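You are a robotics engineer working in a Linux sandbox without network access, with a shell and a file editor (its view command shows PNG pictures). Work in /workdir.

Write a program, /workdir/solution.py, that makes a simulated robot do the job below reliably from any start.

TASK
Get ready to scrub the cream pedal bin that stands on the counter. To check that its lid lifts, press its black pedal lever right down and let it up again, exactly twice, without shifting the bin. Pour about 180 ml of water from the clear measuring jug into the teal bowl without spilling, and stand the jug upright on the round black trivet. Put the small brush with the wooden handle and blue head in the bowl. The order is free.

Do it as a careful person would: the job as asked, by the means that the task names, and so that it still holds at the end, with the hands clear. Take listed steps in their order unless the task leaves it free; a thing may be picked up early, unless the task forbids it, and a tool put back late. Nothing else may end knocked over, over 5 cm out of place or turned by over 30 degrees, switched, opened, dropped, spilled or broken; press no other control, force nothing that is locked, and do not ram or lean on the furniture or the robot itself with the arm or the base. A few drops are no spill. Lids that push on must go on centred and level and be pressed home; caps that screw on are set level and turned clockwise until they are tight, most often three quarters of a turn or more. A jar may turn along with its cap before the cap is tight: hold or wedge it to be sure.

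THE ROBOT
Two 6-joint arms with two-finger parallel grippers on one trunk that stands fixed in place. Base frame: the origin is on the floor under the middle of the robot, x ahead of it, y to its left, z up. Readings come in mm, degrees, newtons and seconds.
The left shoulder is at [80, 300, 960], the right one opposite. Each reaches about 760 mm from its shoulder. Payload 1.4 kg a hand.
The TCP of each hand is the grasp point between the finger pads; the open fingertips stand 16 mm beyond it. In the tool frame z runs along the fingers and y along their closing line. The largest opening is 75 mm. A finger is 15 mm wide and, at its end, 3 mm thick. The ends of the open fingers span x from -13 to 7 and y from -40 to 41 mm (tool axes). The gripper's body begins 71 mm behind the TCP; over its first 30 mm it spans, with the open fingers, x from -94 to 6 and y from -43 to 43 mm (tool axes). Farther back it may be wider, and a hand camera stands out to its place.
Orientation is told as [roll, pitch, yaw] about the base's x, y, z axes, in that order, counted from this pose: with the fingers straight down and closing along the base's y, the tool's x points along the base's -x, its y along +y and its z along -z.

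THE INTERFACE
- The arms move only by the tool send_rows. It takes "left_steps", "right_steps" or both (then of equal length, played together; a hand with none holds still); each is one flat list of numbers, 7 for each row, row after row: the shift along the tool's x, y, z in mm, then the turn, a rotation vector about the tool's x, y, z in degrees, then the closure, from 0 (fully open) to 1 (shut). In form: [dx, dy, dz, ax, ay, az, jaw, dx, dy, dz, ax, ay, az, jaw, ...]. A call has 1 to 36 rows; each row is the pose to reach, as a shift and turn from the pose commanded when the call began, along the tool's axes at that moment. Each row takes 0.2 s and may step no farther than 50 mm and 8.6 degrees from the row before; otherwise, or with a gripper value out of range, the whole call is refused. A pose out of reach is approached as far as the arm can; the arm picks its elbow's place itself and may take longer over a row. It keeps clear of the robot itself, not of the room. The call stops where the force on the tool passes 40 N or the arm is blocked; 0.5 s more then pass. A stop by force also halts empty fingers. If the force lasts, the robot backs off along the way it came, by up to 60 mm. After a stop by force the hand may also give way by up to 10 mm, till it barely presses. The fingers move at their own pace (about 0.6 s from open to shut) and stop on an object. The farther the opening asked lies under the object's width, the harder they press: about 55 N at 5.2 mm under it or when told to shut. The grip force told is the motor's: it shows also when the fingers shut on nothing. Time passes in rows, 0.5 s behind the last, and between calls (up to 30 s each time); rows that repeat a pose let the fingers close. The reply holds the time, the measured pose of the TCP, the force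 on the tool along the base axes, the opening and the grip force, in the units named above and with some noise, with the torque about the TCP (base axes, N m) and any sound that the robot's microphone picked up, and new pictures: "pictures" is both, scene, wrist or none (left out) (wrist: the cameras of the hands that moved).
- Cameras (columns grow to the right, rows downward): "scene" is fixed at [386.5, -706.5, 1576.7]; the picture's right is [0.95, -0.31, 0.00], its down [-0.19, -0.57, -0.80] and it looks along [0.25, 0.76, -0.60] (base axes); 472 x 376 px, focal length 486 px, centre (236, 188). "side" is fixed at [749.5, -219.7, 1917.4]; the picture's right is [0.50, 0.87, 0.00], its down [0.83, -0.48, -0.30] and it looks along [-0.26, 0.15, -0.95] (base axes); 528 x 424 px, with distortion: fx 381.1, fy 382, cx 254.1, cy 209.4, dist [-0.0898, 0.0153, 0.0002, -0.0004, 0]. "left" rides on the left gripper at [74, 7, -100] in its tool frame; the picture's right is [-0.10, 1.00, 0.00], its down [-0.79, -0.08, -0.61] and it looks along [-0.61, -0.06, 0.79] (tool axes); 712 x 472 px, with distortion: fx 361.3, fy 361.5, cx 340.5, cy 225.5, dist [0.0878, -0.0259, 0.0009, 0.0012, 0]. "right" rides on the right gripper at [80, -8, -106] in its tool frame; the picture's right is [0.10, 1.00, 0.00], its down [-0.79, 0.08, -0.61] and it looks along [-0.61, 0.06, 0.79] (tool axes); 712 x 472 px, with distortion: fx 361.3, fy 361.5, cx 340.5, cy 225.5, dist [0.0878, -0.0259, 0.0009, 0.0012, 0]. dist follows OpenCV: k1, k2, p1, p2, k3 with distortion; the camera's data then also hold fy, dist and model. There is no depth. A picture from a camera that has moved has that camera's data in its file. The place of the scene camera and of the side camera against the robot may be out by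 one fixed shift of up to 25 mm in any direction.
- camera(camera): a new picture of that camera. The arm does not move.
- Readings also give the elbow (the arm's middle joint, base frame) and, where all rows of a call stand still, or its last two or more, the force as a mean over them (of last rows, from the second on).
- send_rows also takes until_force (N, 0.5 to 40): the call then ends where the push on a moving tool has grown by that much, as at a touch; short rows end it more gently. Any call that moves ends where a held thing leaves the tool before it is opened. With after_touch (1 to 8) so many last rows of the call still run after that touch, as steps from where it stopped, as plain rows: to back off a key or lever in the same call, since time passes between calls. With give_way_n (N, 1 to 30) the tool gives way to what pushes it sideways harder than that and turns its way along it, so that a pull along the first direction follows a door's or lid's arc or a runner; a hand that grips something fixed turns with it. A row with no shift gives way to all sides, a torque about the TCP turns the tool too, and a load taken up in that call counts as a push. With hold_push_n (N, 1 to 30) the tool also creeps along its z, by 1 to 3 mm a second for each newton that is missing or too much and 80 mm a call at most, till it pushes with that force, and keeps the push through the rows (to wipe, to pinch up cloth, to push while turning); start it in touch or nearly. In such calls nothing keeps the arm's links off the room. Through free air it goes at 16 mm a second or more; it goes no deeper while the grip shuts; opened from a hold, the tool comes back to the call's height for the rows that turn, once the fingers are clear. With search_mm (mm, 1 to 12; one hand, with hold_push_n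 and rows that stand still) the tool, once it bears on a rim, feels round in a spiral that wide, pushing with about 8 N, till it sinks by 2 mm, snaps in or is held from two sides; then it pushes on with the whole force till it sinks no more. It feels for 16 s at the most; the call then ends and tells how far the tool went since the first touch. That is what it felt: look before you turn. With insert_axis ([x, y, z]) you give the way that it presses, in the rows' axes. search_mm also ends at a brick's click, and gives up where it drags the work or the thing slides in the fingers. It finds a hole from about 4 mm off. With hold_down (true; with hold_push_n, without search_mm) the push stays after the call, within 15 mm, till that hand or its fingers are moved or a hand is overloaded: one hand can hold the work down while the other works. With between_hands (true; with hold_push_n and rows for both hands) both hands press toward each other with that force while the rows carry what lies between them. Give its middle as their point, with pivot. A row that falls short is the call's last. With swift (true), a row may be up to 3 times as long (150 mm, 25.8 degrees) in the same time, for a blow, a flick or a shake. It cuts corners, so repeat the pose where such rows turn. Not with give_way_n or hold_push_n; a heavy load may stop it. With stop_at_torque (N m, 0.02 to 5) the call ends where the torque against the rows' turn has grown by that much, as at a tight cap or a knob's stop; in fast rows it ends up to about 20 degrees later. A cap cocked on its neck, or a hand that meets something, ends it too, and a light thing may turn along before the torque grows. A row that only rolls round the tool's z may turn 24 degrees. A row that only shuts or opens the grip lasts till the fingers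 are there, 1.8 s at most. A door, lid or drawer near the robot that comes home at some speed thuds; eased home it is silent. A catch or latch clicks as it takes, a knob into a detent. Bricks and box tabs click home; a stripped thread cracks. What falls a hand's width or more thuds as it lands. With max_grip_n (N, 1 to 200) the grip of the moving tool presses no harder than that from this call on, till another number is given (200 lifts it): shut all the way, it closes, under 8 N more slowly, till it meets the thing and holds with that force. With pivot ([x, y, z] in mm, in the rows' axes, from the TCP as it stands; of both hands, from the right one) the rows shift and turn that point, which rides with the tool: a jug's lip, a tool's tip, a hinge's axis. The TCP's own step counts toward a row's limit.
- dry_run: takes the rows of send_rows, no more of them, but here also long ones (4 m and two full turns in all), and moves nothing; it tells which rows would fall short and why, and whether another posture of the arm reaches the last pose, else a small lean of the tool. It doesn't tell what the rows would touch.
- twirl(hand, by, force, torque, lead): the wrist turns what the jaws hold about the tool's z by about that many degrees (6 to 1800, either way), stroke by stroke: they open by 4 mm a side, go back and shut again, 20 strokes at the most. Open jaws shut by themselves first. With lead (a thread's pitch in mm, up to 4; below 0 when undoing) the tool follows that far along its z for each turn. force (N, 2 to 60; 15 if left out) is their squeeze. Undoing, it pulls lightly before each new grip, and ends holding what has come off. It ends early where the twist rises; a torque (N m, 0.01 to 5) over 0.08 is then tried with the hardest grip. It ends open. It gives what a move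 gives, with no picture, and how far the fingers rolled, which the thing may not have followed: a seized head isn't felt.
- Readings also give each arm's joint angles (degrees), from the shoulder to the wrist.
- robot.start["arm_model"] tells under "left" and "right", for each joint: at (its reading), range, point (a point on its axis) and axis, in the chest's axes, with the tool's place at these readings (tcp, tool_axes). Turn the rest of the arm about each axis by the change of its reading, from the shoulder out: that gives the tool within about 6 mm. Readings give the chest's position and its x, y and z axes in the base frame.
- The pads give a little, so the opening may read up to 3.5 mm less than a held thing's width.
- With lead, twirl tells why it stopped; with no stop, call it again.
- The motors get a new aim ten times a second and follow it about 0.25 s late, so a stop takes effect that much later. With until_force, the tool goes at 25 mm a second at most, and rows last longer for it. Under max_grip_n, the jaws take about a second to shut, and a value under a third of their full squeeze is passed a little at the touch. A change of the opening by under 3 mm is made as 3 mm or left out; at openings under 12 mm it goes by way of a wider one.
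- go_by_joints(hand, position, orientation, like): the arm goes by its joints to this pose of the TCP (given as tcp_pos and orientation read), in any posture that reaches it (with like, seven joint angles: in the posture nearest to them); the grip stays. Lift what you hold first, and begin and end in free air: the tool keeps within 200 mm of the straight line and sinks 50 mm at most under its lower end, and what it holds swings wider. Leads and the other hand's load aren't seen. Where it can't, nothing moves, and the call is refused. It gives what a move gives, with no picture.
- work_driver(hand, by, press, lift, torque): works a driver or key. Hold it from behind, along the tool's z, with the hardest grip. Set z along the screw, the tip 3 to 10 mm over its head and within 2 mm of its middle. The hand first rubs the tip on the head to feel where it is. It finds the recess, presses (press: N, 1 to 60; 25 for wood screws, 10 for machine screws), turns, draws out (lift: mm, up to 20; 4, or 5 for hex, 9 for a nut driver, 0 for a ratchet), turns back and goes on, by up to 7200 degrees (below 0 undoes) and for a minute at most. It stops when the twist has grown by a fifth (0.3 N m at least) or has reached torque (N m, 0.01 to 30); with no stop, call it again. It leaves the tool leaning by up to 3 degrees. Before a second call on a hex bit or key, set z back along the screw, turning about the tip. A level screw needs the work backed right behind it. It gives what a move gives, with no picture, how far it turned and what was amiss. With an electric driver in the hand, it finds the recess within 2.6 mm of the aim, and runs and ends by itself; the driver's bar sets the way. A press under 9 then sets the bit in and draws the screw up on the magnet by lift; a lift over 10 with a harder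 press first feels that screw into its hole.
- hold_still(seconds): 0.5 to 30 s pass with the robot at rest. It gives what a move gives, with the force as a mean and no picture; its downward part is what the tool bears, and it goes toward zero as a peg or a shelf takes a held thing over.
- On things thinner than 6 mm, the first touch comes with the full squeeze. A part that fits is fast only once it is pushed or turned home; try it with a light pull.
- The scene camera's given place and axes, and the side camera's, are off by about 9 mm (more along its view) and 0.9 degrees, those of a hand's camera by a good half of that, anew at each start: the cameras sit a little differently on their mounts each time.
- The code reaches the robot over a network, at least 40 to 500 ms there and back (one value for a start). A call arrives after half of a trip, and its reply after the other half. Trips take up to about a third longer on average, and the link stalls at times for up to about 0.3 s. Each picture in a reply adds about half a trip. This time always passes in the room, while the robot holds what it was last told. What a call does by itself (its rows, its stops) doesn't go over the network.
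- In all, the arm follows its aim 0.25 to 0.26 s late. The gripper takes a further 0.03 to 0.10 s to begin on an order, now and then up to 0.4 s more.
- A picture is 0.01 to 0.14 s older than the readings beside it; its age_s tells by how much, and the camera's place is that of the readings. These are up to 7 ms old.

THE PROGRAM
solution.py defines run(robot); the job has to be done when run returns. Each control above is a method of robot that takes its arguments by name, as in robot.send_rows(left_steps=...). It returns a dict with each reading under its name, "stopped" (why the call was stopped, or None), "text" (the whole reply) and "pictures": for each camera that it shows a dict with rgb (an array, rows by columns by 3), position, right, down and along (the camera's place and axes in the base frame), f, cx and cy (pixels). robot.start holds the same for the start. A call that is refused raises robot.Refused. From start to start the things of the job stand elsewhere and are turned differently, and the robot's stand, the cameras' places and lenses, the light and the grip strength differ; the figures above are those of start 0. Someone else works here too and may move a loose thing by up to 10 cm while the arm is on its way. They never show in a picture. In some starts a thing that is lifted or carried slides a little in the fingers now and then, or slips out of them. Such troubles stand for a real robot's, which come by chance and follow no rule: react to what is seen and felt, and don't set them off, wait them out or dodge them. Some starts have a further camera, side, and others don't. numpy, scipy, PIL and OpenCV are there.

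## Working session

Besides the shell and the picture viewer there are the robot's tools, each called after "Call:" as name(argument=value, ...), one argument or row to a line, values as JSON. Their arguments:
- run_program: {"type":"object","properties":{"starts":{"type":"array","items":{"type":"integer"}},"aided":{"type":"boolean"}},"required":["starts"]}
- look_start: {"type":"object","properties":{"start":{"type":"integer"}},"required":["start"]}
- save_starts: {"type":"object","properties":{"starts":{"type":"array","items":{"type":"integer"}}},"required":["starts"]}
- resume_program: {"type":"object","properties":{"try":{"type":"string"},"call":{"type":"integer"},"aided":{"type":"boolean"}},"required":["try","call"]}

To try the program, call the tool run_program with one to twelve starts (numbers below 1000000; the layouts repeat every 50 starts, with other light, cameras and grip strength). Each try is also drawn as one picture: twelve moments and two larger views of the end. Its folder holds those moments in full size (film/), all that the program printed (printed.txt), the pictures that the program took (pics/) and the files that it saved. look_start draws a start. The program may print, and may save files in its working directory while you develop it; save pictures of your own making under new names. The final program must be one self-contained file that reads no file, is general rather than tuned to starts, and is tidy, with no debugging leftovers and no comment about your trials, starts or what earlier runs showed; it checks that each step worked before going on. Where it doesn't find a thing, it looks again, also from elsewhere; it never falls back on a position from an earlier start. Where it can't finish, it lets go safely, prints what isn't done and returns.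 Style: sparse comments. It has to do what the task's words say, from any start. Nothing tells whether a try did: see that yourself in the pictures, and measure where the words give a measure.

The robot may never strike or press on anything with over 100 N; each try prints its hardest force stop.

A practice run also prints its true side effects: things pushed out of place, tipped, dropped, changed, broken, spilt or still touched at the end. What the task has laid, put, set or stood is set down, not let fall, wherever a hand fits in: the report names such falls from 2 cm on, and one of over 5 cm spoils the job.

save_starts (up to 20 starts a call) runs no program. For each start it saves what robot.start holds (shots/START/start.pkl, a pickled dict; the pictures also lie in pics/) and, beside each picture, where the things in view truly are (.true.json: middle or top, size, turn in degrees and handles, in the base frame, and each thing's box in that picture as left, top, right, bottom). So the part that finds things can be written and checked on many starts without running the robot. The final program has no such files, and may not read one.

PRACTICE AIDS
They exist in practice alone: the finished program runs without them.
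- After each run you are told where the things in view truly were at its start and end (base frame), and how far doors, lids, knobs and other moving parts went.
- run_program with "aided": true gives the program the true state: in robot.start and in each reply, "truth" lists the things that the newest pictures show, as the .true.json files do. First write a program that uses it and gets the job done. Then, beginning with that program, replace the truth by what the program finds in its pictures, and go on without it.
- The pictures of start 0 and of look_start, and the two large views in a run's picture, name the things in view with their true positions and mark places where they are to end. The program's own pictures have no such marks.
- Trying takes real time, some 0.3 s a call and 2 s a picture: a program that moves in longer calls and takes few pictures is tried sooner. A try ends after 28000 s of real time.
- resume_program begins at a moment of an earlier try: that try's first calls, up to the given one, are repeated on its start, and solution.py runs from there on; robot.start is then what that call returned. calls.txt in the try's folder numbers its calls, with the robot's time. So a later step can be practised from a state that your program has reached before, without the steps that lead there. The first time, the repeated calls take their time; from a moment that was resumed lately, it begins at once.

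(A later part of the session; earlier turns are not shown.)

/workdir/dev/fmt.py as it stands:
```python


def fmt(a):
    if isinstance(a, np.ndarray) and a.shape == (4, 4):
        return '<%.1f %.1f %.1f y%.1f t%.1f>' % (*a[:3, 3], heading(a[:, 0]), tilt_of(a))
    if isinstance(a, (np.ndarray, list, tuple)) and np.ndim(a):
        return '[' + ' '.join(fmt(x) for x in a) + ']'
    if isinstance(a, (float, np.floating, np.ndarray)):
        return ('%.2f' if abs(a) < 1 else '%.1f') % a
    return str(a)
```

```bash
cd /workdir; sed -n 160,211p dev/parts/1_view.py; sed -n 1,26p dev/parts/2_shapes.py; cat dev/parts/3_arm.py dev/parts/4_scene.py
```

```text
        self.views = np.repeat(pairs, [len(rays) for rays in found], axis=0)
        self.on_counter = np.zeros(len(self.rays), bool)

    def sights(self, cameras):
        T = cameras[self.views.T]
        return (*unit(np.einsum("knij,nkj->kni", T[..., :3, :3], self.rays)), *T[..., :3, 3])

    def errors(self, cameras):
        """In about pixels: how far the rays pass each other, and how far they meet off the counter."""
        a, b, eye_a, eye_b = self.sights(cameras)
        normal_a, normal_b = np.cross(eye_b - eye_a, a), np.cross(eye_b - eye_a, b)
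        passing = (normal_a * b).sum(1) / np.sqrt((normal_a ** 2 + normal_b ** 2).sum(1) + 1)
        spot = eye_a + a * ((COUNTER - eye_a[:, 2]) / np.minimum(a[:, 2], -0.01))[:, None]
        height = (np.cross(unit(spot - eye_b), b) * unit(normal_b)).sum(1)
        return 500 * np.r_[passing, 0.7 * height[self.on_counter]]

    def find_counter(self, cameras, doubt=24):
        """Mark the spots that lie in one nearly level plane at about the counter's height."""
        a, b, eye_a, eye_b = self.sights(cameras)
        normal = np.cross(b, np.cross(a, b))
        depth = ((eye_b - eye_a) * normal).sum(1) / ((a * normal).sum(1) + 1e-9)
        x, y, z = (eye_a + a * depth[:, None]).T
        slack = 0.7 + abs(depth * a[:, 2]) / (500 * norm(normal, axis=1) + 1)

        def lying_in(plane):
            height, along, across = plane.T[..., None]
            return (abs(z - height - along * (x - np.median(x)) - across * (y - np.median(y))) < slack) & (a[:, 2] < -0.12)

        planes = grid(*(np.arange(-n, n + 1) for n in (doubt, doubt // 2, doubt // 4))) / vec(1, 400, 400) + COUNTER * X
        self.on_counter = lying_in(peaks(lambda plane: lying_in(plane).mean(1), planes, 1, 1)[0])


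def fit_mount(hand, views, mount):
    """The camera's true pose on the hand, from the outline of the open fingers."""
    side = 1 if hand == "right" else -1
    outline = (lines(*map(line, HAND_OUTLINE)) * vec(1, side, 1))[::side]
    mean = np.log(np.mean([view.rgb for view in views], (0, 3)) + 15).astype(np.float32)

    def contrast(x, image, reach):
        here, ahead = (views[0].project(points, mount @ pose(x[:, :3], x[:, 3:])) for points in outline)
        out = reach * unit(ahead - here)[..., ::-1] * vec(1, -1)
        outer, inner = sample(image, here + out), sample(image, here - out)
        steps = np.where(np.minimum(outer, inner) < 2.7, 0.4, np.tanh(1.5 * (outer - inner)))
        return steps.mean(1) - 0.003 * (x[:, 3:] ** 2).sum(1)

    rough = cv2.GaussianBlur(mean, (0, 0), 4)
    trials = grid(np.arange(-15, 16, 3), np.arange(-15, 16, 3), np.arange(-32, 33, 4), 0, 0, 0)
    x = peaks(lambda x: contrast(x, rough, 7), trials, 1, 1)[0]
    for reach in (4, 1):
        image = cv2.GaussianBlur(mean, (0, 0), 0.7 * reach)
        x, score = climb(lambda x: contrast(x, image, reach), x, (0.4 * reach, 0.4 * reach, 0.6 * reach, 0.3, 0.3, 0.3), 20)
    return mount @ pose(x[:3], x[3:]) if score > 0.15 else mount

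# ------------------------------------------------------------------ things

def ring(radius, height, count=48, start=0.0, span=360.0):
    """A level circle or arc as an outline; the arguments may be arrays."""
    radius, height, start = (np.asarray(v)[..., None] for v in np.broadcast_arrays(radius, height, start))
    angles = start + span * (np.arange(count) + 0.5) / count
    return np.stack([vec(radius * cos(a), radius * sin(a), height) for a in (angles, angles + 0.1)])


def flanks(profile, eye):
    """The two sides of a round body, given by an outline of (radius, height), as seen from eye."""
    (r, z), (r2, z2) = np.moveaxis(profile, -1, 1)
    eye = eye[..., None, :]
    half = np.degrees(np.arccos(np.clip((r + (r2 - r) / (z2 - z) * (eye[..., 2] - z)) / norm(eye[..., :2], axis=-1), -1, 1)))
    return lines(*(np.stack([vec(r * cos(a), r * sin(a), z), vec(r2 * cos(a), r2 * sin(a), z2)])
                   for a in (heading(eye) + half, heading(eye) - half)))


def tube(core, radii, eye):
    """The two sides of a bar around the outline core, as seen from eye."""
    here, ahead = core
    out = radii * unit(radii * np.cross(ahead - here, here - eye[..., None, :]))
    return lines(np.stack([here + out, ahead + out]), np.stack([here - out, ahead - out]))




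# -------------------------------------------------------------------- arms

OPEN = 75.0
JOINT_DOUBT = vec(0.6, 0.6, 0.6, 2.0, 2.0, 4.0)
BASE_DOUBT = vec(4, 4, 2)
PLAY = vec(0.2, 0.12, 0.12, 0.2, 0.2, 0.3)

# Balls (x, y, z, radius) that cover a shut finger and the rest of the hand, in the tool frame.
FINGER_BALLS = np.array([(0, 1, 11, 6), (-5, 0, -4, 11), (-14, 0, -24, 18), (-11, 7, -54, 20), (-40, 6, -50, 20),
                         (-72, 6, -58, 20)], float)
HAND_BALLS = np.array([(-22, 16, -88, 29), (-22, -16, -88, 29), (-66, 16, -88, 29), (-66, -16, -88, 29),
                       (-44, 0, -128, 38), (-44, 0, -166, 40), (-96, 0, -166, 38),
                       (86, 0, -116, 16), (55, 0, -125, 18), (20, 0, -130, 20)], float)
FINGERTIP = vec(5.5, 0, 16.3)


class Arm:
    """One arm, steered by its true joint angles: its sag and friction are allowed for."""

    def __init__(self, robot, hand):
        self.robot, self.hand = robot, hand
        self.side = 1 if hand == "left" else -1
        self.base, self.offset = BASES[hand], np.zeros(6)
        self.trim, self.sense = np.zeros(6), np.zeros(6)
        self.opening, self.rest = OPEN, COUNTER
        self.held = self.hold = self.first_hold = self.release = self.blank = None
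        self.way_out = []
        self.read(robot.start)
        self.sent, self.aim = self.reading, self.q
        self.mount = self.given_mount = inv(self.reading) @ View(robot.start["pictures"][hand]).T

    def read(self, reply):
        self.reading = read_pose(reply, self.hand)
        self.width, self.posture = reply[self.hand + "_width"], list(reply[self.hand + "_joint angles"])

    @property
    def joints(self):
        motors = inverse(BASES[self.hand], self.reading)
        return motors + droop(motors)

    @property
    def q(self):
        return self.joints + self.offset

    @property
    def T(self):
        return forward(self.base, self.q)

    @property
    def goal(self):
        return forward(self.base, self.aim)

    def solve(self, T):
        return inverse(self.base, T)

    def balls(self, q, opening=None):
        _, upper, fore, wrist, _, _, T = links(self.base, q)
        finger = FINGER_BALLS + vec(0, (self.width if opening is None else opening) / 2, 0, 0)
        parts = [(T, finger), (T, finger * vec(1, -1, 1, 1)), (T, HAND_BALLS), (wrist, balls(grid(0, 0, (0, 40)), 42)),
                 (fore, balls(grid(-30, 0, (10, 70, 130, 190)), 50)), (upper, balls(grid(0, 0, (140, 200)), 40))]
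        if self.held:
            parts.append((T @ self.hold, self.held.skin))
        return np.concatenate([carry_balls(*part) for part in parts], -2)

    def orders(self, q, push=0.0):
        """The joint angles to ask for in order to stand at q, with the held thing or pushing down."""
        def load(T):
            if not self.held:
                return np.multiply.outer(push, Z), carry(T, FINGERTIP)
            newtons, at = self.held.weight(T @ self.hold)
            aloft = np.clip(((T @ self.hold)[..., 2:3, 3] - self.rest) / 8, 0, 1)
            return -newtons * aloft * Z, at

        return q - self.offset - droop(q) - give(self.base, q, load)

    @property
    def friction(self):
        return FRICTION * (self.held.drag if self.held else 1)

    def play(self, way, push=0.0):
        """Go through these joint angles, a row each."""
        leads = []
        for q in way:
            self.sense = np.clip(self.sense + (q - self.aim) / 0.4, -1, 1)
            self.trim = self.trim * np.exp(-abs(q - self.aim).max() / 25)
            self.aim = q
            leads.append(self.trim + self.friction * self.sense)
        poses = forward(BASES[self.hand], self.orders(way, push) + leads)
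        if self.held and not within(poses, forward(self.base, way), 60, 11.5).all():
            # At the end of its rows, an arm that sags this far would count as blocked and give way.
            for T in poses[:-1]:
                if not within(self.sent, T, 6, 1.1):
                    self.go(T)
            self.go(poses[-1])
        else:
            self.send(*poses, poses[-1])
        if self.held and self.width < self.held.widths[0]:
            raise Trouble(f"the {self.held.name} slipped from the fingers")

    def send(self, *poses):
        poses = through([self.sent, *poses], 48, 8.3)
        for part in np.array_split(poses, -(-len(poses) // 36)):
            steps = inv(self.sent) @ part
            rows = np.c_[steps[:, :3, 3], turn_of(steps), np.full(len(part), 1 - self.opening / OPEN)]
            self.arrive(part[-1], self.robot.send_rows(**{self.hand + "_steps": rows.ravel().tolist()}))

    def go(self, T):
        try:
            self.arrive(T, self.by_joints(T))
        except self.robot.Refused as e:
            note("REFUSED", e)
            self.send(T)

    def by_joints(self, T):
        angles = Rotation.from_matrix((T @ turned(Y, 180.0))[:3, :3]).as_euler("xyz", degrees=True)
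        return self.robot.go_by_joints(hand=self.hand, position=T[:3, 3].tolist(), orientation=angles.tolist(), like=self.posture)

    def arrive(self, T, reply):
        self.read(reply)
        self.sent = T
        if reply["stopped"]:
            self.resume()
            raise Trouble(reply["stopped"])

    def resume(self):
        """A stop leaves the ordered pose unknown, so order one outright."""
        self.sent, self.aim, self.trim = self.reading, self.q, np.zeros(6)
        loaded = self.held and self.width >= self.held.widths[0]
        T = forward(BASES[self.hand], self.orders(self.q)) if loaded else self.reading
        with suppress(self.robot.Refused):
            reply = self.by_joints(T)
            self.read(reply)
            self.sent = self.reading if reply["stopped"] else T

    def wait(self, seconds):
        self.read(self.robot.hold_still(seconds=seconds))

    def stay(self, rows=1):
        self.play(np.tile(self.aim, (rows, 1)))

    def move(self, *poses, mm=25, degrees=5):
        """Go along straight lines."""
        way = self.solve(through([self.goal, *poses], mm, degrees))
        if joint_room(way[-1]) < -5:
            raise Trouble(f"the {self.hand} arm cannot reach far enough")
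        self.play(way)

    def settle(self, mm=2.0, degrees=0.7):
        """Trim the orders until the arm stands where it is aimed."""
        for _ in range(7):
            if within(self.goal, self.T, mm, degrees):
                break
            lead = self.friction * self.sense + 0.8 * (self.aim - self.q)
            self.sense = np.clip(lead / self.friction, -1, 1)
            self.trim = np.clip(self.trim + lead - self.friction * self.sense, -2.5, 2.5)
            self.stay()

    def grip(self, opening):
        self.opening = opening
        self.stay(5)

    def back_out(self):
        way, self.way_out = self.way_out, []
        if way:
            self.move(*way, mm=9)

    def picture(self):
        view = View(self.robot.camera(camera=self.hand)["pictures"][self.hand])
        self.reading = view.T @ inv(self.given_mount)
        view.arm, view.joints, view.width = self, self.joints, self.width
        return view

    def adopt(self, view):
        """Give a picture of this arm its true mount, and leave the hand out of it."""
        view.T = forward(self.base, view.joints + self.offset) @ self.mount
        view.hide(PALM, self.mount)
        for side in (1, -1):
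            view.hide((FINGER + view.width / 2 * Y) * vec(1, side, 1), self.mount)


def apartness(a, b):
    return norm(a.eye - b.eye) + 400 * norm(a.T[:3, 2] - b.T[:3, 2]) + 1e3 * (norm(a.eye - b.eye) < 12)


def calibrate(arms, views):
    """Find the errors of the arms' readings, and the views' true poses, from spots that the views share."""
    which = np.array([arms.index(view.arm) for view in views])
    joints, mounts = np.array([v.joints for v in views]), np.array([v.arm.mount for v in views])
    bases = np.array([BASES[arm.hand] for arm in arms])
    apart = np.array([[apartness(a, b) for a in views] for b in views])
    ties = Ties(views, sorted({(min(a, b), max(a, b)) for a in range(len(views)) for b in np.argsort(apart[a])[:5]}))
    if len(ties.rays) < 100:
        raise Trouble("the hands' cameras show too little to steer by")

    def cameras(x):
        errors, play = x[:18].reshape(2, 9)[which], x[18:].reshape(-1, 6)
        return forward(bases[which] + errors[:, 6:], joints + errors[:, :6] + play) @ mounts

    sigma = np.r_[np.tile(np.r_[JOINT_DOUBT, BASE_DOUBT], 2), np.tile(PLAY, len(views))]
    x = robust_fit(lambda x: ties.errors(cameras(x)), 0 * sigma, sigma, (60, 20, 6, 2, 1))
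    for scales in ((20, 5, 2, 1), (2, 1, 1)):
        ties.find_counter(cameras(x))
        x = robust_fit(lambda x: ties.errors(cameras(x)), x, sigma, scales)
    for arm, base, errors in zip(arms, bases, x[:18].reshape(2, 9)):
        arm.aim = arm.aim + errors[:6] - arm.offset
        arm.offset, arm.base = errors[:6], base + errors[6:]
    for view, T in zip(views, cameras(x)):
        view.T = T
    note("calibrate", x[:9], x[9:18], len(ties.rays), ties.on_counter.sum())


def relocate(view, known):
    """Correct the pose of a new view, and its arm's offsets, by the known views; tell whether that worked."""
    arm = view.arm
    near = sorted(known, key=lambda other: apartness(view, other))[:5]
    ties = Ties([view] + near, [(0, k + 1) for k in range(len(near))])
    if len(ties.rays) < 50:
        note("relocate: few", len(ties.rays))
        return False

    def cameras(x):
        return np.array([forward(arm.base, view.joints + arm.offset + x) @ arm.mount] + [other.T for other in near])

    x = robust_fit(lambda x: ties.errors(cameras(x)), np.zeros(6), 1.5 * PLAY, (10, 4, 2, 1, 1))
    ties.find_counter(cameras(x), 3)
    x = robust_fit(lambda x: ties.errors(cameras(x)), x, 1.5 * PLAY, (2, 1, 1))
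    note("relocate", arm.hand, x, len(ties.rays), ties.on_counter.sum(), np.median(abs(ties.errors(cameras(x)))), (cameras(x)[0] - view.T)[:3, 3])
    if np.median(abs(ties.errors(cameras(x)))) > 0.8 or abs(x / PLAY).max() > 8:
        return False
    view.T = cameras(x)[0]
    arm.offset = arm.offset + 0.7 * x
    return True


# --------------------------------------------------- looking and moving about

# Place, yaw, lean and roll of the left hand, short of the counter; the right hand mirrors them.
SURVEY = (((290, 300, 1100), 0, 25, 0), ((280, 330, 1050), -20, 36, 15), ((280, 190, 1140), -8, 33, -15),
          ((290, 90, 1080), 18, 36, 0), ((280, 0, 1080), -15, 31, -20))
PARKED = vec(35, -20, 80, 85, 0, 0)
WORKTOP = grid(np.arange(300, 860, 9), np.arange(-520, 560, 9))


def outside(centres, solids):
    """How far points lie from the nearest of the upright cylinders (x, y, radius, top)."""
    (x, y, z), least = np.moveaxis(centres, -1, 0), np.full(centres.shape[:-1], 1e3)
    for at_x, at_y, radius, top in solids:
        beside, above = np.sqrt((x - at_x) ** 2 + (y - at_y) ** 2) - radius, z - top
        least = np.minimum(least, np.where((beside > 0) & (above > 0), np.sqrt(beside ** 2 + above ** 2), np.maximum(beside, above)))
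    return least


def gaps(mine, theirs):
    """How far each of the balls mine lies from the nearest of theirs."""
    parts = np.array_split(mine.reshape(-1, 4), mine.size // 4000 + 1)
    nearest = [(cdist(part[:, :3], theirs[:, :3]) - theirs[:, 3]).min(1) - part[:, 3] for part in parts]
    return np.concatenate(nearest).reshape(mine.shape[:-1])


class Scene:
    """The arms, and what is known of the things around them."""

    def __init__(self, robot):
        self.robot = robot
        self.arms = [Arm(robot, hand) for hand in BASES]
        self.things = self.bin, self.bowl, self.trivet, self.brush, self.jug = Bin(), Bowl(), Trivet(), Brush(), Jug()
        self.known = []
        self.random = np.random.default_rng(0)

    def other(self, arm):
        return self.arms[arm is self.arms[0]]

    def solids(self, skip=()):
        """Cylinders that cover the things, with a wide berth for those that have moved."""
        skip = [*skip] + [arm.held for arm in self.arms]
        return [(*top[:2], radius + 80 * thing.lost, top[2])
                for thing in self.things if thing.T is not None and thing not in skip
                for x, y, radius, height in thing.solids for top in [carry(thing.T, (x, y, height))]]

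    def bulk(self, arm):
        """Balls that cover an arm as it stands, with what it holds."""
        cover = arm.balls(arm.q)
        if arm.held is self.jug:
            cover = np.r_[cover[cover[:, 3] > 1], carry_balls(arm.T @ arm.hold, balls(grid(0, 0, (30, 72, 115)), 66))]
        return cover

    def room(self, cover, skip=(), floor=COUNTER):
        """The least gap between each set of balls and the counter or the things on it."""
        return (np.minimum(outside(cover[..., :3], self.solids(skip)), cover[..., 2] - floor) - cover[..., 3]).min(-1)

    def clearance(self, arm, q, floor=COUNTER):
        cover = arm.balls(q)
        return np.minimum(self.room(cover, floor=floor), gaps(cover, self.bulk(self.other(arm))).min(-1) - 10)

    def route(self, arm, goal):
        """A clear way to the joint angles goal, or None; a held thing goes along straight lines."""
        def way_by(stops, pace):
            if arm.held:
                return arm.solve(through(list(forward(arm.base, np.array(stops))), 12 * pace, 3 * pace))
            return np.concatenate([np.linspace(a, b, int(abs((b - a) * vec(1.4, 1.4, 1.2, 1, 1, 1)).max() / 6 / pace) + 2)[1:]
                                   for a, b in zip(stops, stops[1:])])

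        ends = np.array([arm.aim, goal])
        end_places, end_room = forward(arm.base, ends)[:, :3, 3], self.clearance(arm, ends)

        def clear(way):
            from_ends = cdist(forward(arm.base, way)[:, :3, 3], end_places)
            wanted = np.minimum((end_room - 4 + 0.1 * from_ends).min(1), 18 if arm.held else 25)
            return joint_room(way).min() > min(0, joint_room(ends).min()) - 2 and (self.clearance(arm, way) > wanted).all()

        def joins(a, b):
            return clear(way_by([a, b], 3)) and clear(way_by([a, b], 0.7))

        # Branches grow from both ends, mostly upward and back, until two of them join.
        trees = [[[end]] for end in ends]
        for trial in range(600):
            tree, others = trees[trial % 2], trees[1 - trial % 2]
            if trial:
                branch = tree[self.random.integers(len(tree))]
                onward = [branch[-1], *way_by([branch[-1], others[0][0]], 1)]
                near = forward(arm.base, onward[int(self.random.random() ** 2 * len(onward))])
                via = arm.solve(pose(self.random.normal((-15, 0, 25), 35) * self.random.uniform(0.3, 1.6)) @ near)
                via = via if arm.held else via.clip(LOWEST, HIGHEST)
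                if joint_room(via) < 0 or not joins(branch[-1], via):
                    continue
                tree.append(branch + [via])
            for other in (others[0], min(others, key=lambda other: norm(other[-1] - tree[-1][-1]))):
                if joins(tree[-1][-1], other[-1]):
                    note("route", arm.hand, trial, end_room, len(tree[-1] + other))
                    return way_by((tree[-1] + other[::-1])[::-1 if trial % 2 else 1], 1)
        return None

    def travel(self, arm, goal):
        self.make_way(arm, goal)
        way = self.route(arm, goal)
        if way is None and self.park(self.other(arm)):
            way = self.route(arm, goal)
        if way is None:
            raise Trouble(f"the {arm.hand} arm finds no clear way")
        arm.play(way)

    def park(self, arm):
        way = None if arm.held else self.route(arm, PARKED * vec(arm.side, 1, 1, 1, 1, 1))
        if way is not None:
            arm.play(way)
        return way is not None

    def make_way(self, arm, way):
        if gaps(arm.balls(way), self.bulk(self.other(arm))).min() < 35:
            self.park(self.other(arm))

    def look(self, arm, anchored=True):
        """A new view from where the arm stands, anchored to the earlier ones if wanted."""
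        view = arm.picture()
        arm.adopt(view)
        other = self.other(arm)
        for *centre, radius in other.balls(other.q):
            if radius > 6 and carry(inv(view.T), centre)[2] > radius:
                view.hide(centre + radius * unit(grid(*[(-1, 0, 1)] * 3)))
        if anchored and relocate(view, self.known):
            self.known.append(view)
        return view

    def look_at(self, thing, T, earlier=(), keep_off=None):
        """Take a free hand to a good new view of a thing that is thought to have the pose T."""
        marks, (distance, elevation) = carry(T, thing.marks), thing.vantage
        yaw, down, far, raised = grid(np.arange(-90, 91, 10), np.arange(14, 50, 7), (0.9, 1.1, 1.35, 1.7, 2.1), (-6, 6, 17)).T
        eyes = marks.mean(0) - distance * far[:, None] * vec(cos(down) * cos(yaw), cos(down) * sin(yaw), -sin(down))
        merit = -0.6 * abs(np.log(far)) - abs(down - elevation) / 70
        for view in earlier:
            merit -= 0.7 * np.exp(-(norm(eyes - view.eye, axis=1) / 110) ** 2)
        options = []
        for arm in (arm for arm in self.arms if not arm.held):
            poses = tool(0 * eyes, yaw, 52.4 - down + raised)
            poses[:, :3, 3] = eyes - (poses @ arm.mount)[:, :3, 3]
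            q = arm.solve(poses)
            able = np.flatnonzero(joint_room(q) > 2)
            able = able[self.clearance(arm, q[able], COUNTER + 35) > 32]
            if keep_off is not None and len(able):
                able = able[gaps(arm.balls(q[able], OPEN), keep_off).min(1) > 36]
            if not len(able):
                continue
            sights = marks + np.linspace(0.03, 0.8, 10)[:, None, None, None] * (eyes[able, None] - marks)
            clear = np.minimum(outside(sights, self.solids([thing])), gaps(balls(sights, 0), self.bulk(self.other(arm)))) > 0
            shown = clear.all(0) * sample(arm.blank.free, arm.blank.project(marks, poses[able] @ arm.mount))
            total = merit[able] + 1.5 * shown.mean(1) - abs(q[able] - arm.aim).max(1) / 500
            options.append((total.max(), arm, q[able[total.argmax()]], shown[total.argmax()].mean(), able[total.argmax()]))
        if not options:
            raise Trouble(f"no hand can look at the {thing.name}")
        _, arm, goal, shown, k = max(options, key=lambda option: option[0])
        note("look_at", thing.name, arm.hand, shown, yaw[k], down[k], far[k], raised[k])
        if abs(goal - arm.aim).max() > 2:
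            arm.opening = OPEN
            self.travel(arm, goal)
        return self.look(arm)

    def survey(self):
        """Raise the hands, calibrate them on views of the counter and find the things roughly."""
        rounds = {arm: [tool(place * vec(1, arm.side, 1), yaw * arm.side, lean, roll * arm.side)
                        for place, yaw, lean, roll in SURVEY] for arm in self.arms}
        for arm, poses in rounds.items():
            arm.move(pose((-10, 0, max(0, COUNTER + 55 - arm.T[2, 3]))) @ arm.T, poses[0])
        self.known = []
        for arm, poses in rounds.items():
            views = []
            for T in poses:
                arm.move(T)
                views.append(arm.picture())
            arm.move(poses[0])
            arm.mount, arm.blank = fit_mount(arm.hand, views, arm.given_mount), views[0]
            for view in views:
                arm.adopt(view)
            self.known += views
        calibrate(self.arms, self.known)
        doubtful = []
        for thing in self.things:
            T, score = thing.search(self.known, WORKTOP)
            note("survey", thing.name, T, score)
            thing.T = T if score > 0.7 * thing.enough else None
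            if score < thing.enough:
                doubtful.append(thing)
        for thing in doubtful:
            with suppress(Trouble):
                self.find(thing)

    def find(self, thing):
        """Look where a thing is now: first where it was, then ever more widely and from elsewhere."""
        views, around = [], standing(600, 0) if thing.T is None else thing.T
        for attempt in range(5):
            aside = pose(self.random.normal(0, 45 * max(0, attempt - 1), 3) * vec(0.5, 1, 0))
            for _ in range(2):
                views.append(self.look_at(thing, aside @ around, views))
            near = norm(WORKTOP - around[:2, 3], axis=1) < (150 if attempt < 2 and thing.T is not None else 2000)
            T, score = thing.search(views[-4:], WORKTOP[near])
            note("find", thing.name, T, score, thing.evidence(views[-4:], T, 0.7))
            thing.lost = score < thing.enough
            if not thing.lost:
                moved = thing.shift(T, around) > 16
                thing.T, thing.views, around = T, views[-4:], T
                if not moved or attempt == 4:
                    return
        raise Trouble(f"the {thing.name} is not to be seen")

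    def confirm(self, thing, view):
        """Check in a new view that a thing has stayed put; gives its pose by that view."""
        T, score = thing.refine([view], thing.T)
        note("confirm", thing.name, T, score, thing.shift(T, thing.T), thing.evidence([view], T, 0.7))
        if score < thing.enough:
            T, score = thing.search([view], WORKTOP[norm(WORKTOP - thing.place[:2], axis=1) < 130])
            note("confirm", thing.name, T, score, thing.shift(T, thing.T), "WIDE")
        if score > 0.5 * thing.enough and thing.shift(T, thing.T) < 18:
            return T
        thing.lost = True
        raise Trouble(f"the {thing.name} is no longer where it was")
```

```bash
cd /workdir; cat dev/parts/5_job.py; cat dev/spy.py dev/build.sh; cat dev/replay.py
```

```text
# ----------------------------------------------------------------- the job

PEDAL_TRAVEL = 26.0


class Job(Scene):
    def __init__(self, robot):
        super().__init__(robot)
        self.presses, self.poured = 0, 0.0

    def ease(self, arm, poses, skip=(), opening=None, floor=COUNTER):
        """How comfortably the hand passes through each row of poses; below zero it cannot."""
        q = arm.solve(poses)
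        return np.minimum(2 * joint_room(q), self.room(arm.balls(q, opening), skip, floor)).min(-1)

    def holder(self, thing):
        return next((arm for arm in self.arms if arm.held is thing), None)

    def approach(self, arm, thing, stations):
        """Go through poses given in a thing's frame, checking at each that it is still there."""
        self.make_way(arm, arm.solve(thing.T @ stations))
        self.travel(arm, arm.solve(thing.T @ stations[0]))
        for station in stations:
            arm.move(thing.T @ station, mm=12)
            arm.settle()
            arm.way_out.insert(0, arm.goal)
            view = self.look(arm)
            seen = self.confirm(thing, view)
            thing.views = thing.views[-1:] + [view] if thing.shift(seen, thing.T) < 6 else [view]
            thing.T = thing.refine(thing.views, seen)[0]
            note("approach", thing.name, thing.T)

    def take(self, arm, thing, stations, opening):
        """Grip a thing at the last of the stations."""
        arm.opening = OPEN
        self.approach(arm, thing, stations[:-1])
        arm.grip(opening)
        arm.move(pose(6 * Z) @ thing.T @ stations[-1], mm=6)
        arm.settle()
        arm.move(thing.T @ stations[-1], mm=1.5)
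        arm.grip(0)
        note("gripped", thing.name, arm.width, inv(thing.T) @ arm.T)
        if not thing.widths[0] < arm.width < thing.widths[1]:
            arm.grip(opening)
            raise Trouble(f"the fingers missed the {thing.name}")
        arm.hold = arm.first_hold = slide(inv(arm.T) @ thing.T @ stations[-1]) @ inv(stations[-1]) @ thing.seat(stations[-1])
        arm.held, arm.rest = thing, (arm.goal @ arm.hold)[2, 3]
        arm.way_out, arm.release = [], (opening, inv(stations[-1]) @ stations[-2::-1])

    def check_hold(self, arm):
        """See how the held thing lies in the fingers; tell whether it has slid."""
        hold = arm.held.in_hand(self.look(arm, False), arm.T, arm.first_hold, arm.hold)
        if hold is not None:
            note("SLID")
            arm.hold = hold
        return hold is not None

    def bring(self, arm, T):
        """Carry the held thing to the pose T."""
        arm.settle(4, 2)
        self.travel(arm, arm.solve(T @ inv(arm.hold)))
        if self.check_hold(arm):
            arm.move(T @ inv(arm.hold), mm=8)
        arm.settle()

    def put(self, arm, T):
        """Lower the held thing to the pose T and let go of it."""
        hand, (opening, way_out) = T @ inv(arm.hold), arm.release
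        arm.rest, way_out = T[2, 3], pose((hand - arm.goal)[:3, 3]) @ arm.goal @ way_out
        arm.move(pose(15 * Z) @ hand, mm=5, degrees=2)
        arm.settle()
        arm.move(pose(-2 * Z) @ hand, mm=1.2)
        note("put", arm.held.name, T, arm.T @ arm.hold); self.look(arm, False)
        arm.held.T, arm.held, arm.way_out = T, None, list(way_out)
        arm.grip(arm.width + 8)
        arm.grip(opening)
        arm.back_out()

    def try_pedal(self):
        self.find(self.bin)
        touch = tool(Bin.PEDAL, 0, 55) @ pose(-FINGERTIP)
        stations = pose([(-55, 0, 55), (-3, 0, 18)]) @ touch
        arm = max(self.arms, key=lambda arm: joint_room(arm.solve(self.bin.T @ touch)))
        arm.opening = 0
        self.approach(arm, self.bin, stations)
        while self.presses < 2:
            self.press(arm, self.bin.T @ touch)
        arm.back_out()

    def press(self, arm, touch):
        """Bear the pedal right down, harder if need be, then ease it up."""
        now = np.zeros(2)

        def bear(*stages):
            """Go through stages of (depth, newtons, rows) in one call; tell the depth reached."""
            nonlocal now
            rows = []
            for *stage, count in stages:
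                rows, now = rows + list(np.linspace(now, stage, count + 1)[1:]), stage
            depths, newtons = np.transpose(rows)
            arm.play(arm.solve(pose(vec(0, 0, -depths)) @ touch), newtons)
            note("bear", now, carry(arm.T, FINGERTIP) - carry(touch, FINGERTIP), pedal(arm))
            return (carry(touch, FINGERTIP) - carry(arm.T, FINGERTIP))[2]

        arm.move(pose(8 * Z) @ touch, mm=6)
        arm.settle()
        top = depth = bear((0, 0, 3), (1, 4, 4))
        if abs(top) > 9:
            raise Trouble("the pedal is not where it was seen")
        bottom = top + PEDAL_TRAVEL
        self.presses += 1
        for newtons in (21, 25, 29):
            depth = bear((depth + 3, 13, 5), (bottom + 6, newtons, 15), (bottom + 6, newtons, 4), (bottom, 4, 8))
            if depth > bottom - 1:
                break
        bear((bottom - 2, 0, 3), (top, 0, 24), (top - 12, 0, 4))
        if depth < bottom - 6:
            self.presses -= 1
            raise Trouble("the pedal did not go down")

    def pouring(self, spot, tilts):
        """The poses of the jug as it tips toward a spot, which is a pose taken from the bowl's place."""
        back = np.interp(tilts, (0, 45, 60, 90), (95, 25, 14, 10))
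        height = np.interp(tilts, (0, 30, 45, 60, 70, 80, 95), (185, 155, 129, 106, 94, 87, 85))
        return pose(self.bowl.place) @ spot[..., None, :, :] @ pose(vec(-back, 0, height), vec(0, tilts, 0)) @ pose(-Jug.LIP)

    def pouring_spot(self, arm, hold):
        """The best spot to pour toward and its ease; it lies short of the middle of a far bowl."""
        yaw, short = grid(np.arange(-180, 180, 10), (0, 12, 22, 30)).T
        spots = pose(short[:, None] * unit((arm.base - self.bowl.place) * vec(1, 1, 0)), vec(0, 0, yaw))
        poses = self.pouring(spots, np.arange(0, 91, 15))
        ease = np.minimum(self.ease(arm, poses @ inv(hold), [self.jug, self.bowl], 10, 0),
                          self.room(carry_balls(poses, Jug.skin), [self.jug, self.bowl, self.trivet, self.brush], 0).min(-1))
        best = (np.minimum(ease, 10 + 0.2 * ease) - 0.4 * short).argmax()
        return spots[best], ease[best]

    def take_jug(self):
        jug = self.jug
        self.find(jug)
        if jug.ml is None:
            jug.ml = jug.water({*self.known, *jug.views})
        if jug.ml is None:
            raise Trouble("the water in the jug is not to be seen")
        options = []
        for arm in self.arms:
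            for side in (1, -1):
                stations = tool(vec(-96, -side * vec(119, 64, 9), (121, 86, 81)), 90 * side, 68)
                ease = min(self.ease(arm, jug.T @ stations, [jug], 40) + 10, self.pouring_spot(arm, inv(stations[-1]))[1])
                options.append((ease, arm, stations))
        note("take_jug", [o[0] for o in options])
        ease, arm, stations = max(options, key=lambda option: option[0])
        if ease < 0:
            raise Trouble("the jug's handle is out of reach")
        self.take(arm, jug, stations, 40)
        toward_robot = unit((arm.base - jug.place) * vec(1, 1, 0))
        arm.move(*pose([*grid(0, 0, np.linspace(1, 10, 9)), 40 * Z + 15 * toward_robot]) @ arm.goal, mm=5)
        self.check_hold(arm)
        return arm

    def pour(self):
        """Tip the jug to the tilt at which it keeps just the rest, while the free hand watches the bowl."""
        jug, bowl = self.jug, self.bowl
        if self.poured > POUR_ML - 10:
            return
        self.find(bowl)
        arm = self.holder(jug) or self.take_jug()
        spot, ease = self.pouring_spot(arm, arm.hold)
        note("pour", spot, ease)
        if ease < 0:
            raise Trouble("the bowl is out of reach")

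        def hands(start, end, step):
            return self.pouring(spot, np.linspace(start, end, int(abs(end - start) / step) + 2)) @ inv(arm.hold)

        def tilt_keeping(ml):
            return np.interp(ml, KEPT[::-1], TILTS[::-1])

        def watch_bowl():
            sweep = arm.balls(arm.solve(hands(0, 90, 17))).reshape(-1, 4)
            return self.confirm(bowl, self.look_at(bowl, bowl.T, keep_off=sweep))

        bowl.T = watch_bowl()
        self.bring(arm, self.pouring(spot, [0])[0])
        watch_bowl()
        ready = tilt_keeping(jug.ml) - 10
        arm.way_out = list(hands(ready, 0, 4))
        arm.move(*hands(0, ready, 3), mm=12)
        if self.check_hold(arm):
            arm.move(*hands(ready, ready, 1), mm=4)
        arm.settle(3, 1)
        watch_bowl()
        tilt, lag = ready, 0.0
        for short in (25, 0, 0, 0):
            missing = POUR_ML - self.poured
            if missing > short + 6:
                start, tilt = tilt, tilt_keeping(jug.ml - missing + short) + lag
                arm.way_out = list(hands(tilt, 0, 2))
                arm.move(*hands(start, tilt, 0.4))
                arm.wait(3.5)
                lag = tilt - tilt_of(arm.T @ arm.hold)
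                portion = max(0, jug.ml - np.interp(tilt - lag, TILTS, KEPT))
                self.poured, jug.ml = self.poured + portion, jug.ml - portion
                note("tilt", "jug", arm.T @ arm.hold, arm.goal @ arm.hold, self.poured, jug.ml); self.look(arm, False); note("tilt", "jug")
        arm.wait(3.5)
        arm.back_out()
        if self.poured < POUR_ML - 10:
            raise Trouble(f"only {self.poured:.0f} ml came out")

    def check_water(self):
        """Read the bowl's level, and pour again if it is clearly short."""
        for _ in range(3):
            self.find(self.bowl)
            level = self.bowl.water(self.bowl.views)
            if level is None:
                raise Trouble("no water shows in the bowl")
            if level > POUR_ML - 22:
                break
            self.poured = level
            self.pour()
            self.stand_jug()
        if abs(level - POUR_ML) > 30:
            raise Trouble(f"the bowl holds about {level:.0f} ml")

    def stand_jug(self):
        jug, trivet = self.jug, self.trivet
        arm = self.holder(jug) or self.take_jug()
        if trivet.T is None:
            self.find(trivet)
        x, y, yaw = grid((-10, 0, 10), (-10, 0, 10), np.arange(-180, 180, 10)).T
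        goals = standing(x, y, yaw, Trivet.TOP)
        poses = pose([trivet.place * vec(1, 1, 0) + lift * Z for lift in (0, 35)]) @ goals[:, None]
        hands = np.concatenate([poses @ inv(arm.hold), poses[:, :1] @ inv(arm.hold) @ arm.release[1]], 1)
        merit = np.minimum(self.ease(arm, hands, [trivet, self.brush], floor=0), 30) - 0.3 * np.hypot(x, y)
        merit -= 0.03 * abs(wrap(yaw - heading((arm.T @ arm.hold)[:, 0])))
        if self.brush.T is not None:
            fist = balls(carry(self.brush.T, grid((-200, -135), 0, (50, 100, 150))), 50)
            merit += 0.5 * np.minimum(gaps(carry_balls(poses[:, 0], Jug.skin), fist).min(1), 40)
        goal = goals[merit.argmax()]
        note("stand", goal, merit.max())
        self.bring(arm, poses[merit.argmax(), 1])
        expected = trivet.place
        self.find(trivet)
        if norm(trivet.place - expected) > 18:
            raise Trouble("the trivet is no longer where it was")
        self.check_hold(arm)
        self.put(arm, pose(trivet.place * vec(1, 1, 0)) @ goal)
        jug.floor = Trivet.TOP
        self.find(jug)
        note("left in jug", jug.water(jug.views), jug.ml)
        if norm((jug.place - trivet.place)[:2]) > 35:
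            raise Trouble("the jug is not on the trivet's middle")

    def laying(self, yaw):
        """The brush level over the bowl, then with its tip low on the far side and its handle on the rim."""
        over_bowl = standing(*self.bowl.place[:2], np.asarray(yaw)[..., None])
        return over_bowl @ pose([(50, 0, 96), (47, 0, 24)], [(0, 0, 0), (0, 19.3, 0)]) @ pose(-Brush.TIP)

    def laying_yaw(self, arm, hold):
        """The best heading for the brush in the bowl, and its ease."""
        yaws = np.arange(-180, 180, 10)
        ease = self.ease(arm, self.laying(yaws) @ inv(hold), [self.brush, self.bowl], 40, 0)
        return yaws[ease.argmax()], ease.max()

    def take_brush(self):
        brush = self.brush
        self.find(brush)
        options = []
        for arm in self.arms:
            for along, yaw, lean in grid((-150, -135, -115, -90), (0, 180), np.arange(10, 56, 5)):
                grasp = tool((along, 0, -2), yaw, lean) @ pose(-FINGERTIP)
                stations = pose(grid(0, 0, (35, 15, 0))) @ grasp @ pose(grid(0, 0, (-45, -15, 0)))
                ease = min(self.ease(arm, brush.T @ stations, [brush], 45, 0), self.laying_yaw(arm, inv(grasp))[1])
                options.append((min(ease, 22) - 0.15 * lean - 0.1 * abs(along + 130), ease, arm, stations, (along, yaw, lean)))
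        _, ease, arm, stations, dbg = max(options, key=lambda option: option[0])
        note("take_brush", arm.hand, ease, dbg)
        if ease < -4:
            raise Trouble("the brush is out of reach")
        self.take(arm, brush, stations, 45)

        # The head may lie under the bowl's rim, so it swings out as it rises.
        x, y, swing = grid((-30, -15, 0, 15, 30), (-30, -15, 0, 15, 30), (-14, -7, 0, 7, 14)).T[..., None]
        share, pivot = vec(0.3, 0.7, 1, 1), arm.goal[:3, 3]
        hands = pose(pivot + vec(x * share, y * share, (10, 25, 50, 85)), vec(0, 0, swing * share)) @ pose(-pivot) @ arm.goal
        from_bowl = self.bowl.gaps(carry_balls(hands @ arm.hold, Brush.skin)).min((1, 2))
        merit = np.minimum(np.minimum(self.ease(arm, hands, [self.bowl], floor=0), from_bowl), 14)
        arm.move(*hands[(merit - 0.03 * norm(np.c_[x, y, swing], axis=1)).argmax()], mm=6, degrees=2)
        note("lift", merit.max())
        self.check_hold(arm)
        return arm

    def brush_in_bowl(self):
        brush, views = self.brush, []
        for _ in range(2):
            views.append(self.look_at(brush, brush.T, views))
        turn, out, aside = grid(np.arange(-24, 25, 4), np.arange(32, 66, 4), np.arange(-15, 16, 5)).T
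        height = np.interp(out, Bowl.RADII, Bowl.HEIGHTS) + 5
        trials = (standing(*self.bowl.place[:2], heading(brush.T[:, 0]) + turn)
                  @ pose(vec(out, aside, height), vec(0, heading(vec(out + 77, 67 - height)), 0)) @ pose(-Brush.TIP))
        T, score = brush.refine(views, trials[brush.evidence(views, trials, 3.0).mean(1).argmax()], vec(2, 2, 2, 2, 1, 1))
        note("in bowl", "brush", T, score, brush.evidence(views, T, 0.7), carry(T, Brush.TIP) - self.bowl.place)
        brush.T = T
        return score > brush.enough and norm(brush.place - self.bowl.place - 30 * Z) < 55

    def lay_brush(self):
        brush, bowl = self.brush, self.bowl
        self.find(bowl)
        arm = self.holder(brush) or self.take_brush()
        yaw, ease = self.laying_yaw(arm, arm.hold)
        note("lay", yaw, ease)
        if ease < -4:
            raise Trouble("the bowl is out of reach")
        self.bring(arm, self.laying(yaw)[0])
        bowl.T = self.confirm(bowl, self.look(arm))
        self.put(arm, self.laying(yaw)[1])
        if not self.brush_in_bowl():
            raise Trouble("the brush has not stayed in the bowl")

    def recover(self):
        """After a trouble: forget what has slipped away, and get the hands into free air."""
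        for arm in self.arms:
            with suppress(Trouble):
                arm.stay(3)
            if arm.held and arm.width < arm.held.widths[0]:
                thing, (opening, way_out) = arm.held, arm.release
                T = arm.T @ arm.hold
                thing.T, thing.floor, thing.lost = standing(*T[:2, 3], heading(T[:, 0])), COUNTER, True
                arm.held, arm.opening, arm.aim, arm.way_out = None, opening, arm.q, list(arm.T @ way_out)
            with suppress(Trouble):
                arm.back_out()

    def finish(self):
        for arm in self.arms:
            if arm.held:
                self.bring(arm, pose(30 * Z) @ arm.held.T)
                self.put(arm, arm.held.T)
        for arm in self.arms:
            self.park(arm)

    def attempt(self, step, name):
        for _ in range(6):
            try:
                note("STEP", name)
                step()
                return True
            except (Trouble, self.robot.Refused) as trouble:
                reason = trouble
                note("TROUBLE", trouble)
                self.recover()
        print(f"Not done: {name} ({reason})")
        return False


def run(robot):
    job = Job(robot)
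    if job.attempt(job.survey, "any of the job"):
        job.attempt(job.try_pedal, "pressing the pedal twice")
        job.attempt(job.pour, "pouring 180 ml into the bowl")
        job.attempt(job.stand_jug, "standing the jug on the trivet")
        job.attempt(job.check_water, "getting the bowl's level to 180 ml")
        job.attempt(job.lay_brush, "putting the brush in the bowl")
    job.attempt(job.finish, "clearing the hands")


# ---- dev only
import pickle, time, traceback
VIEWS = []; LOG = []; TAG = ['']
NAMES = {'jug': 'measuring jug', 'bowl': 'teal bowl', 'brush': 'pastry brush', 'trivet': 'trivet', 'bin': 'pedal bin'}
def true_of(name):
    for x in (LOG[-1][2].get('truth') or []) if LOG else []:
        if x['name'] == NAMES[name] and 'centre' in x:
            c, yaw = np.array(x['centre']), x['yaw']
            if name == 'jug' and x['tilt'] < 10: yaw = wrap(yaw + 180); c = c + vec(16.5 * cos(yaw), 16.5 * sin(yaw), -72)
            if name == 'brush': c = c + 74 * vec(cos(yaw) * cos(x['tilt']), sin(yaw) * cos(x['tilt']), -sin(x['tilt'])) - 5.5 * Z
            return 'TRUE<%.0f %.0f %.0f y%.0f t%.0f>' % (*c, yaw, x['tilt'])
    return ''
def note(*a):
    if a[0] == 'STEP': TAG[0] = a[1].split()[0]
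    t = true_of(a[1]) if len(a) > 1 and isinstance(a[1], str) and a[1] in NAMES and a[0] not in ('look_at', 'water') else ''
    with open('notes.txt', 'a') as f: print('%d/%d' % (len(LOG), len(VIEWS) - 1), *map(fmt, a), t, file=f)
def pedal(arm):
    return [x.get('now') for x in LOG[-1][2].get('truth') or [] if x['name'] == 'pedal']
_picture = Arm.picture
def _pic(self):
    v = _picture(self); v.tag = TAG[0]; v.n = len(LOG); v.truth = LOG[-1][2].get('truth'); v.hold = self.hold; v.mount = self.mount; VIEWS.append(v); return v
Arm.picture = _pic
_play = Arm.play
def _pl(self, way, push=0.0):
    try: _play(self, way, push)
    finally: LOG[-1][1].update(hand=self.hand, aim=self.aim, q=self.q, trim=self.trim, sense=self.sense, base=self.base, held=self.held and self.held.name, hold=self.hold)
Arm.play = _pl
class Spy:
    def __init__(s, robot): s.r = robot; s.start = robot.start; s.Refused = robot.Refused
    def __getattr__(s, n):
        def f(**kw):
            r = getattr(s.r, n)(**kw); LOG.append((n, {k: v for k, v in kw.items() if 'steps' not in k}, {k: v for k, v in r.items() if k != 'pictures'}))
            if r.get('sound'): note('SOUND', r['sound'])
            if r.get('stopped'): note('STOPPED', r['stopped'])
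            return r
        return f
_run = run
def run(robot):
    t = time.process_time()
    try: _run(Spy(robot))
    finally:
        pickle.dump(([dict({k: x for k, x in v.__dict__.items() if k not in ('arm', 'blurred', 'edges', 'features', 'free', 'tints', 'redness')}, hand=v.arm.hand, free=v.free > 0) for v in VIEWS], LOG), open('views.pkl', 'wb'))
        note('cpu', round(time.process_time() - t), 'time', LOG[-1][2].get('t'))
cd /workdir/dev; cat parts/*.py $1 fmt.py spy.py > ../solution.py; python -c "import sys; sys.path.insert(0,'..'); sys.dont_write_bytecode=True; import solution"
import sys, pickle, glob, json, resource, time, re, os
import numpy as np, cv2
sys.dont_write_bytecode=True
run=sys.argv[1]; n=int(run.split('start')[1])
lp=f'/tmp/{run}.log.pkl'
if not os.path.exists(lp):
    pickle.dump(pickle.load(open(f'/workdir/runs/{run}/views.pkl','rb'))[1],open(lp,'wb')); os.execv(sys.executable,[sys.executable]+sys.argv)
L=pickle.load(open(lp,'rb'))
P=[p for p in sorted(glob.glob(f'/workdir/runs/{run}/pics/*.png')) if '/000_' not in p]
G={}
exec(open('/workdir/dev/fmt.py').read(),G)
last=[0]
def note(*a):
    m=resource.getrusage(0).ru_maxrss//1024
    if m>last[0]+10: print(a[:2] if isinstance(a[1],str) else a[0], m,'MB'); last[0]=m
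    if a[0] in('TROUBLE','SLID'): print(a)
G['note']=lambda *a: note(*a,''); G['pedal']=lambda a:0
for f in sorted(glob.glob(sys.argv[2] if len(sys.argv)>2 else '/workdir/dev/parts/*.py')): exec(compile(open(f).read(),f,'exec'),G)
class R:
    class Refused(Exception): pass
    start=pickle.load(open(f'/workdir/shots/{n}/start.pkl','rb')); i=0
    def __getattr__(s,name):
        def f(**kw):
            if name=='camera':
                while L[s.i][0]!='camera': s.i+=1
            elif s.i>=len(L) or L[s.i][0]=='camera': return next(l[2] for l in L[s.i-1::-1] if l[0]!='camera')
            c,k,r=L[s.i]; s.i+=1
            if name=='camera':
                p=P.pop(0); d=json.load(open(p[:-3]+'json')); d['rgb']=cv2.imread(p)[...,::-1]; r=dict(r,pictures={kw['camera']:d})
            return r
        return f
note('start','')
r=R()
try: G['run'](r)
finally: print('calls',r.i,'of',len(L),'cpu',round(time.process_time()),'peak',resource.getrusage(0).ru_maxrss//1024)
```

```bash
cd /workdir; sed "s/if a\[0\] in('TROUBLE','SLID'): print(a)/if a[0] in('TROUBLE','SLID','find','STEP','confirm'): print(len(P), *map(G['fmt'],a))/" dev/replay.py > dev/replay2.py; timeout 560 python dev/replay2.py 028_start17 2>&1 | tail -50 | cut -c1-200; grep -E "find|STEP" runs/028_start17/notes.txt | cut -c1-200
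```

```text
27 confirm bowl <622.9 29.2 913.9 y-0.0 t0.0> 0.38 2.3 [0.47 0.46 0.27 0.33] 
('relocate', 'left') 287 MB
25 confirm bowl <624.3 28.3 912.8 y-0.0 t0.0> 0.39 2.0 [0.47 0.46 0.27 0.34] 
23 confirm bowl <624.8 28.4 912.8 y-0.0 t0.0> 0.38 2.3 [0.47 0.46 0.27 0.33] 
21 STEP standing the jug on the trivet 
18 find trivet <524.0 -171.6 915.7 y12.6 t0.0> 0.42 [0.94 -0.15 0.60 0.70 -0.02] 
('relocate', 'right') 301 MB
14 find jug <535.3 -183.7 934.9 y78.5 t0.0> 0.40 [0.27 0.09 0.60 0.22 0.01 1.4 0.25] 
14 STEP getting the bowl's level to 180 ml 
12 find bowl <622.2 30.6 915.6 y-0.0 t0.0> 0.37 [0.39 0.48 0.27 0.34] 
12 STEP putting the brush in the bowl 
10 find bowl <622.2 30.6 915.7 y-0.0 t0.0> 0.36 [0.38 0.47 0.27 0.33] 
('relocate', 'right') 312 MB
8 find brush <615.4 -46.8 914.9 y-0.2 t0.0> 0.43 [0.31 0.36 0.55 0.50] 
7 confirm brush <617.5 -47.1 914.0 y-0.2 t0.0> 0.38 2.4 [0.20 0.36 0.54 0.43] 
6 confirm brush <622.0 -47.2 913.6 y-0.2 t0.0> 0.31 5.9 [0.14 0.34 0.43 0.32] 
5 TROUBLE the bowl is out of reach 
5 STEP putting the brush in the bowl 
('relocate', 'right') 324 MB
3 find bowl <666.5 101.3 914.5 y-0.0 t0.0> 0.09 [-0.06 0.16 0.01 0.26] 
1 find bowl <714.9 107.7 915.1 y-0.0 t0.0> 0.09 [-0.03 0.15 0.01 0.24] 
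calls 206 of 206 cpu 110 peak 332
Traceback (most recent call last):
  File "/workdir/dev/replay2.py", line 34, in <module>
    try: G['run'](r)
         ~~~~~~~~^^^
  File "/workdir/dev/parts/5_job.py", line 362, in run
    job.attempt(job.lay_brush, "putting the brush in the bowl")
    ~~~~~~~~~~~^^^^^^^^^^^^^^^^^^^^^^^^^^^^^^^^^^^^^^^^^^^^^^^^
  File "/workdir/dev/parts/5_job.py", line 345, in attempt
    step()
    ~~~~^^
  File "/workdir/dev/parts/5_job.py", line 308, in lay_brush
    self.find(bowl)
    ~~~~~~~~~^^^^^^
  File "/workdir/dev/parts/4_scene.py", line 200, in find
    views.append(self.look_at(thing, aside @ around, views))
                 ~~~~~~~~~~~~^^^^^^^^^^^^^^^^^^^^^^^^^^^^^^
  File "/workdir/dev/parts/4_scene.py", line 163, in look_at
    return self.look(arm)
           ~~~~~~~~~^^^^^
  File "/workdir/dev/parts/4_scene.py", line 122, in look
    view = arm.picture()
  File "/workdir/dev/parts/3_arm.py", line 170, in picture
    view = View(self.robot.camera(camera=self.hand)["pictures"][self.hand])
                ~~~~~~~~~~~~~~~~~^^^^^^^^^^^^^^^^^^
  File "/workdir/dev/replay2.py", line 25, in f
    while L[s.i][0]!='camera': s.i+=1
          ~^^^^^
IndexError: list index out of range
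0/-1 STEP any of the job 
24/9 STEP pressing the pedal twice 
28/11 find bin <711.2 248.6 915.5 y-0.3 t0.0> 0.32 [0.20 0.29 0.33 0.47] TRUE<720 250 1087 y-90 t0>
51/13 STEP pouring 180 ml into the bowl 
55/15 find bowl <622.3 30.2 915.8 y-0.0 t0.0> 0.36 [0.37 0.48 0.26 0.33] TRUE<630 30 949 y-90 t0>
59/17 find jug <719.7 -190.4 914.2 y83.6 t0.0> 0.40 [0.37 0.05 0.65 0.19 -0.03 1.5 0.08] TRUE<729 -191 915 y85 t0>
144/27 STEP standing the jug on the trivet 
151/30 find trivet <523.8 -172.7 915.8 y171.7 t0.0> 0.41 [0.89 -0.13 0.61 0.66 0.01] TRUE<534 -174 924 y-1 t0>
163/34 find jug <535.4 -183.7 934.7 y78.2 t0.0> 0.41 [0.29 0.11 0.59 0.23 0.01 1.4 0.25] TRUE<544 -185 933 y79 t0>
163/34 STEP getting the bowl's level to 180 ml 
167/36 find bowl <622.0 30.4 915.5 y0.0 t0.0> 0.36 [0.38 0.47 0.27 0.34] TRUE<630 30 949 y-90 t0>
167/36 STEP putting the brush in the bowl 
169/38 find bowl <622.1 30.4 915.5 y0.0 t0.0> 0.36 [0.38 0.47 0.27 0.33] TRUE<630 30 949 y-90 t0>
173/40 find brush <615.4 -46.8 914.8 y-0.3 t0.0> 0.43 [0.31 0.36 0.56 0.49] TRUE<624 -48 916 y0 t0>
204/48 STEP clearing the hands 
```

```bash
cd /workdir; sed -i "s/in('TROUBLE','SLID','find','STEP','confirm')/in('TROUBLE','SLID','take_brush','gripped','lay','lift')/" dev/replay2.py; timeout 560 python dev/replay2.py 028_start17 2>&1 | grep -E "take_brush|gripped|lay |lift|TROUBLE" | cut -c1-200; grep -E "take_brush|gripped|lay |lift" runs/028_start17/notes.txt | cut -c1-200
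```

```text
29 gripped jug 9.6 <-95.6 7.7 84.1 y88.0 t111.6> 
8 take_brush left 21.9 [-150.0 0.00 50.0] 
6 gripped brush 16.2 <-151.3 0.3 90.6 y166.0 t130.5> 
6 lift 14.0 
5 lay -90 -36.0 
5 TROUBLE the bowl is out of reach 
72/19 gripped jug 9.6 <-95.4 7.5 84.2 y88.0 t111.7> TRUE<729 -191 916 y85 t0>
173/40 take_brush left 22.8 [-150.0 0.00 50.0] 
184/42 gripped brush 16.2 <-157.8 0.7 17.9 y179.7 t129.2> TRUE<624 -48 916 y0 t0>
185/42 lift 14.0 
186/43 lay -30 39.1 
```

```bash
cd /workdir; rm dev/replay2.py; sh dev/build.sh; cp -r dev/parts dev/parts_032; df -h /workdir | tail -1; du -sh runs
```

```text
/dev/vda        252G  6.1G   76G   8% /
3.5G	runs
```

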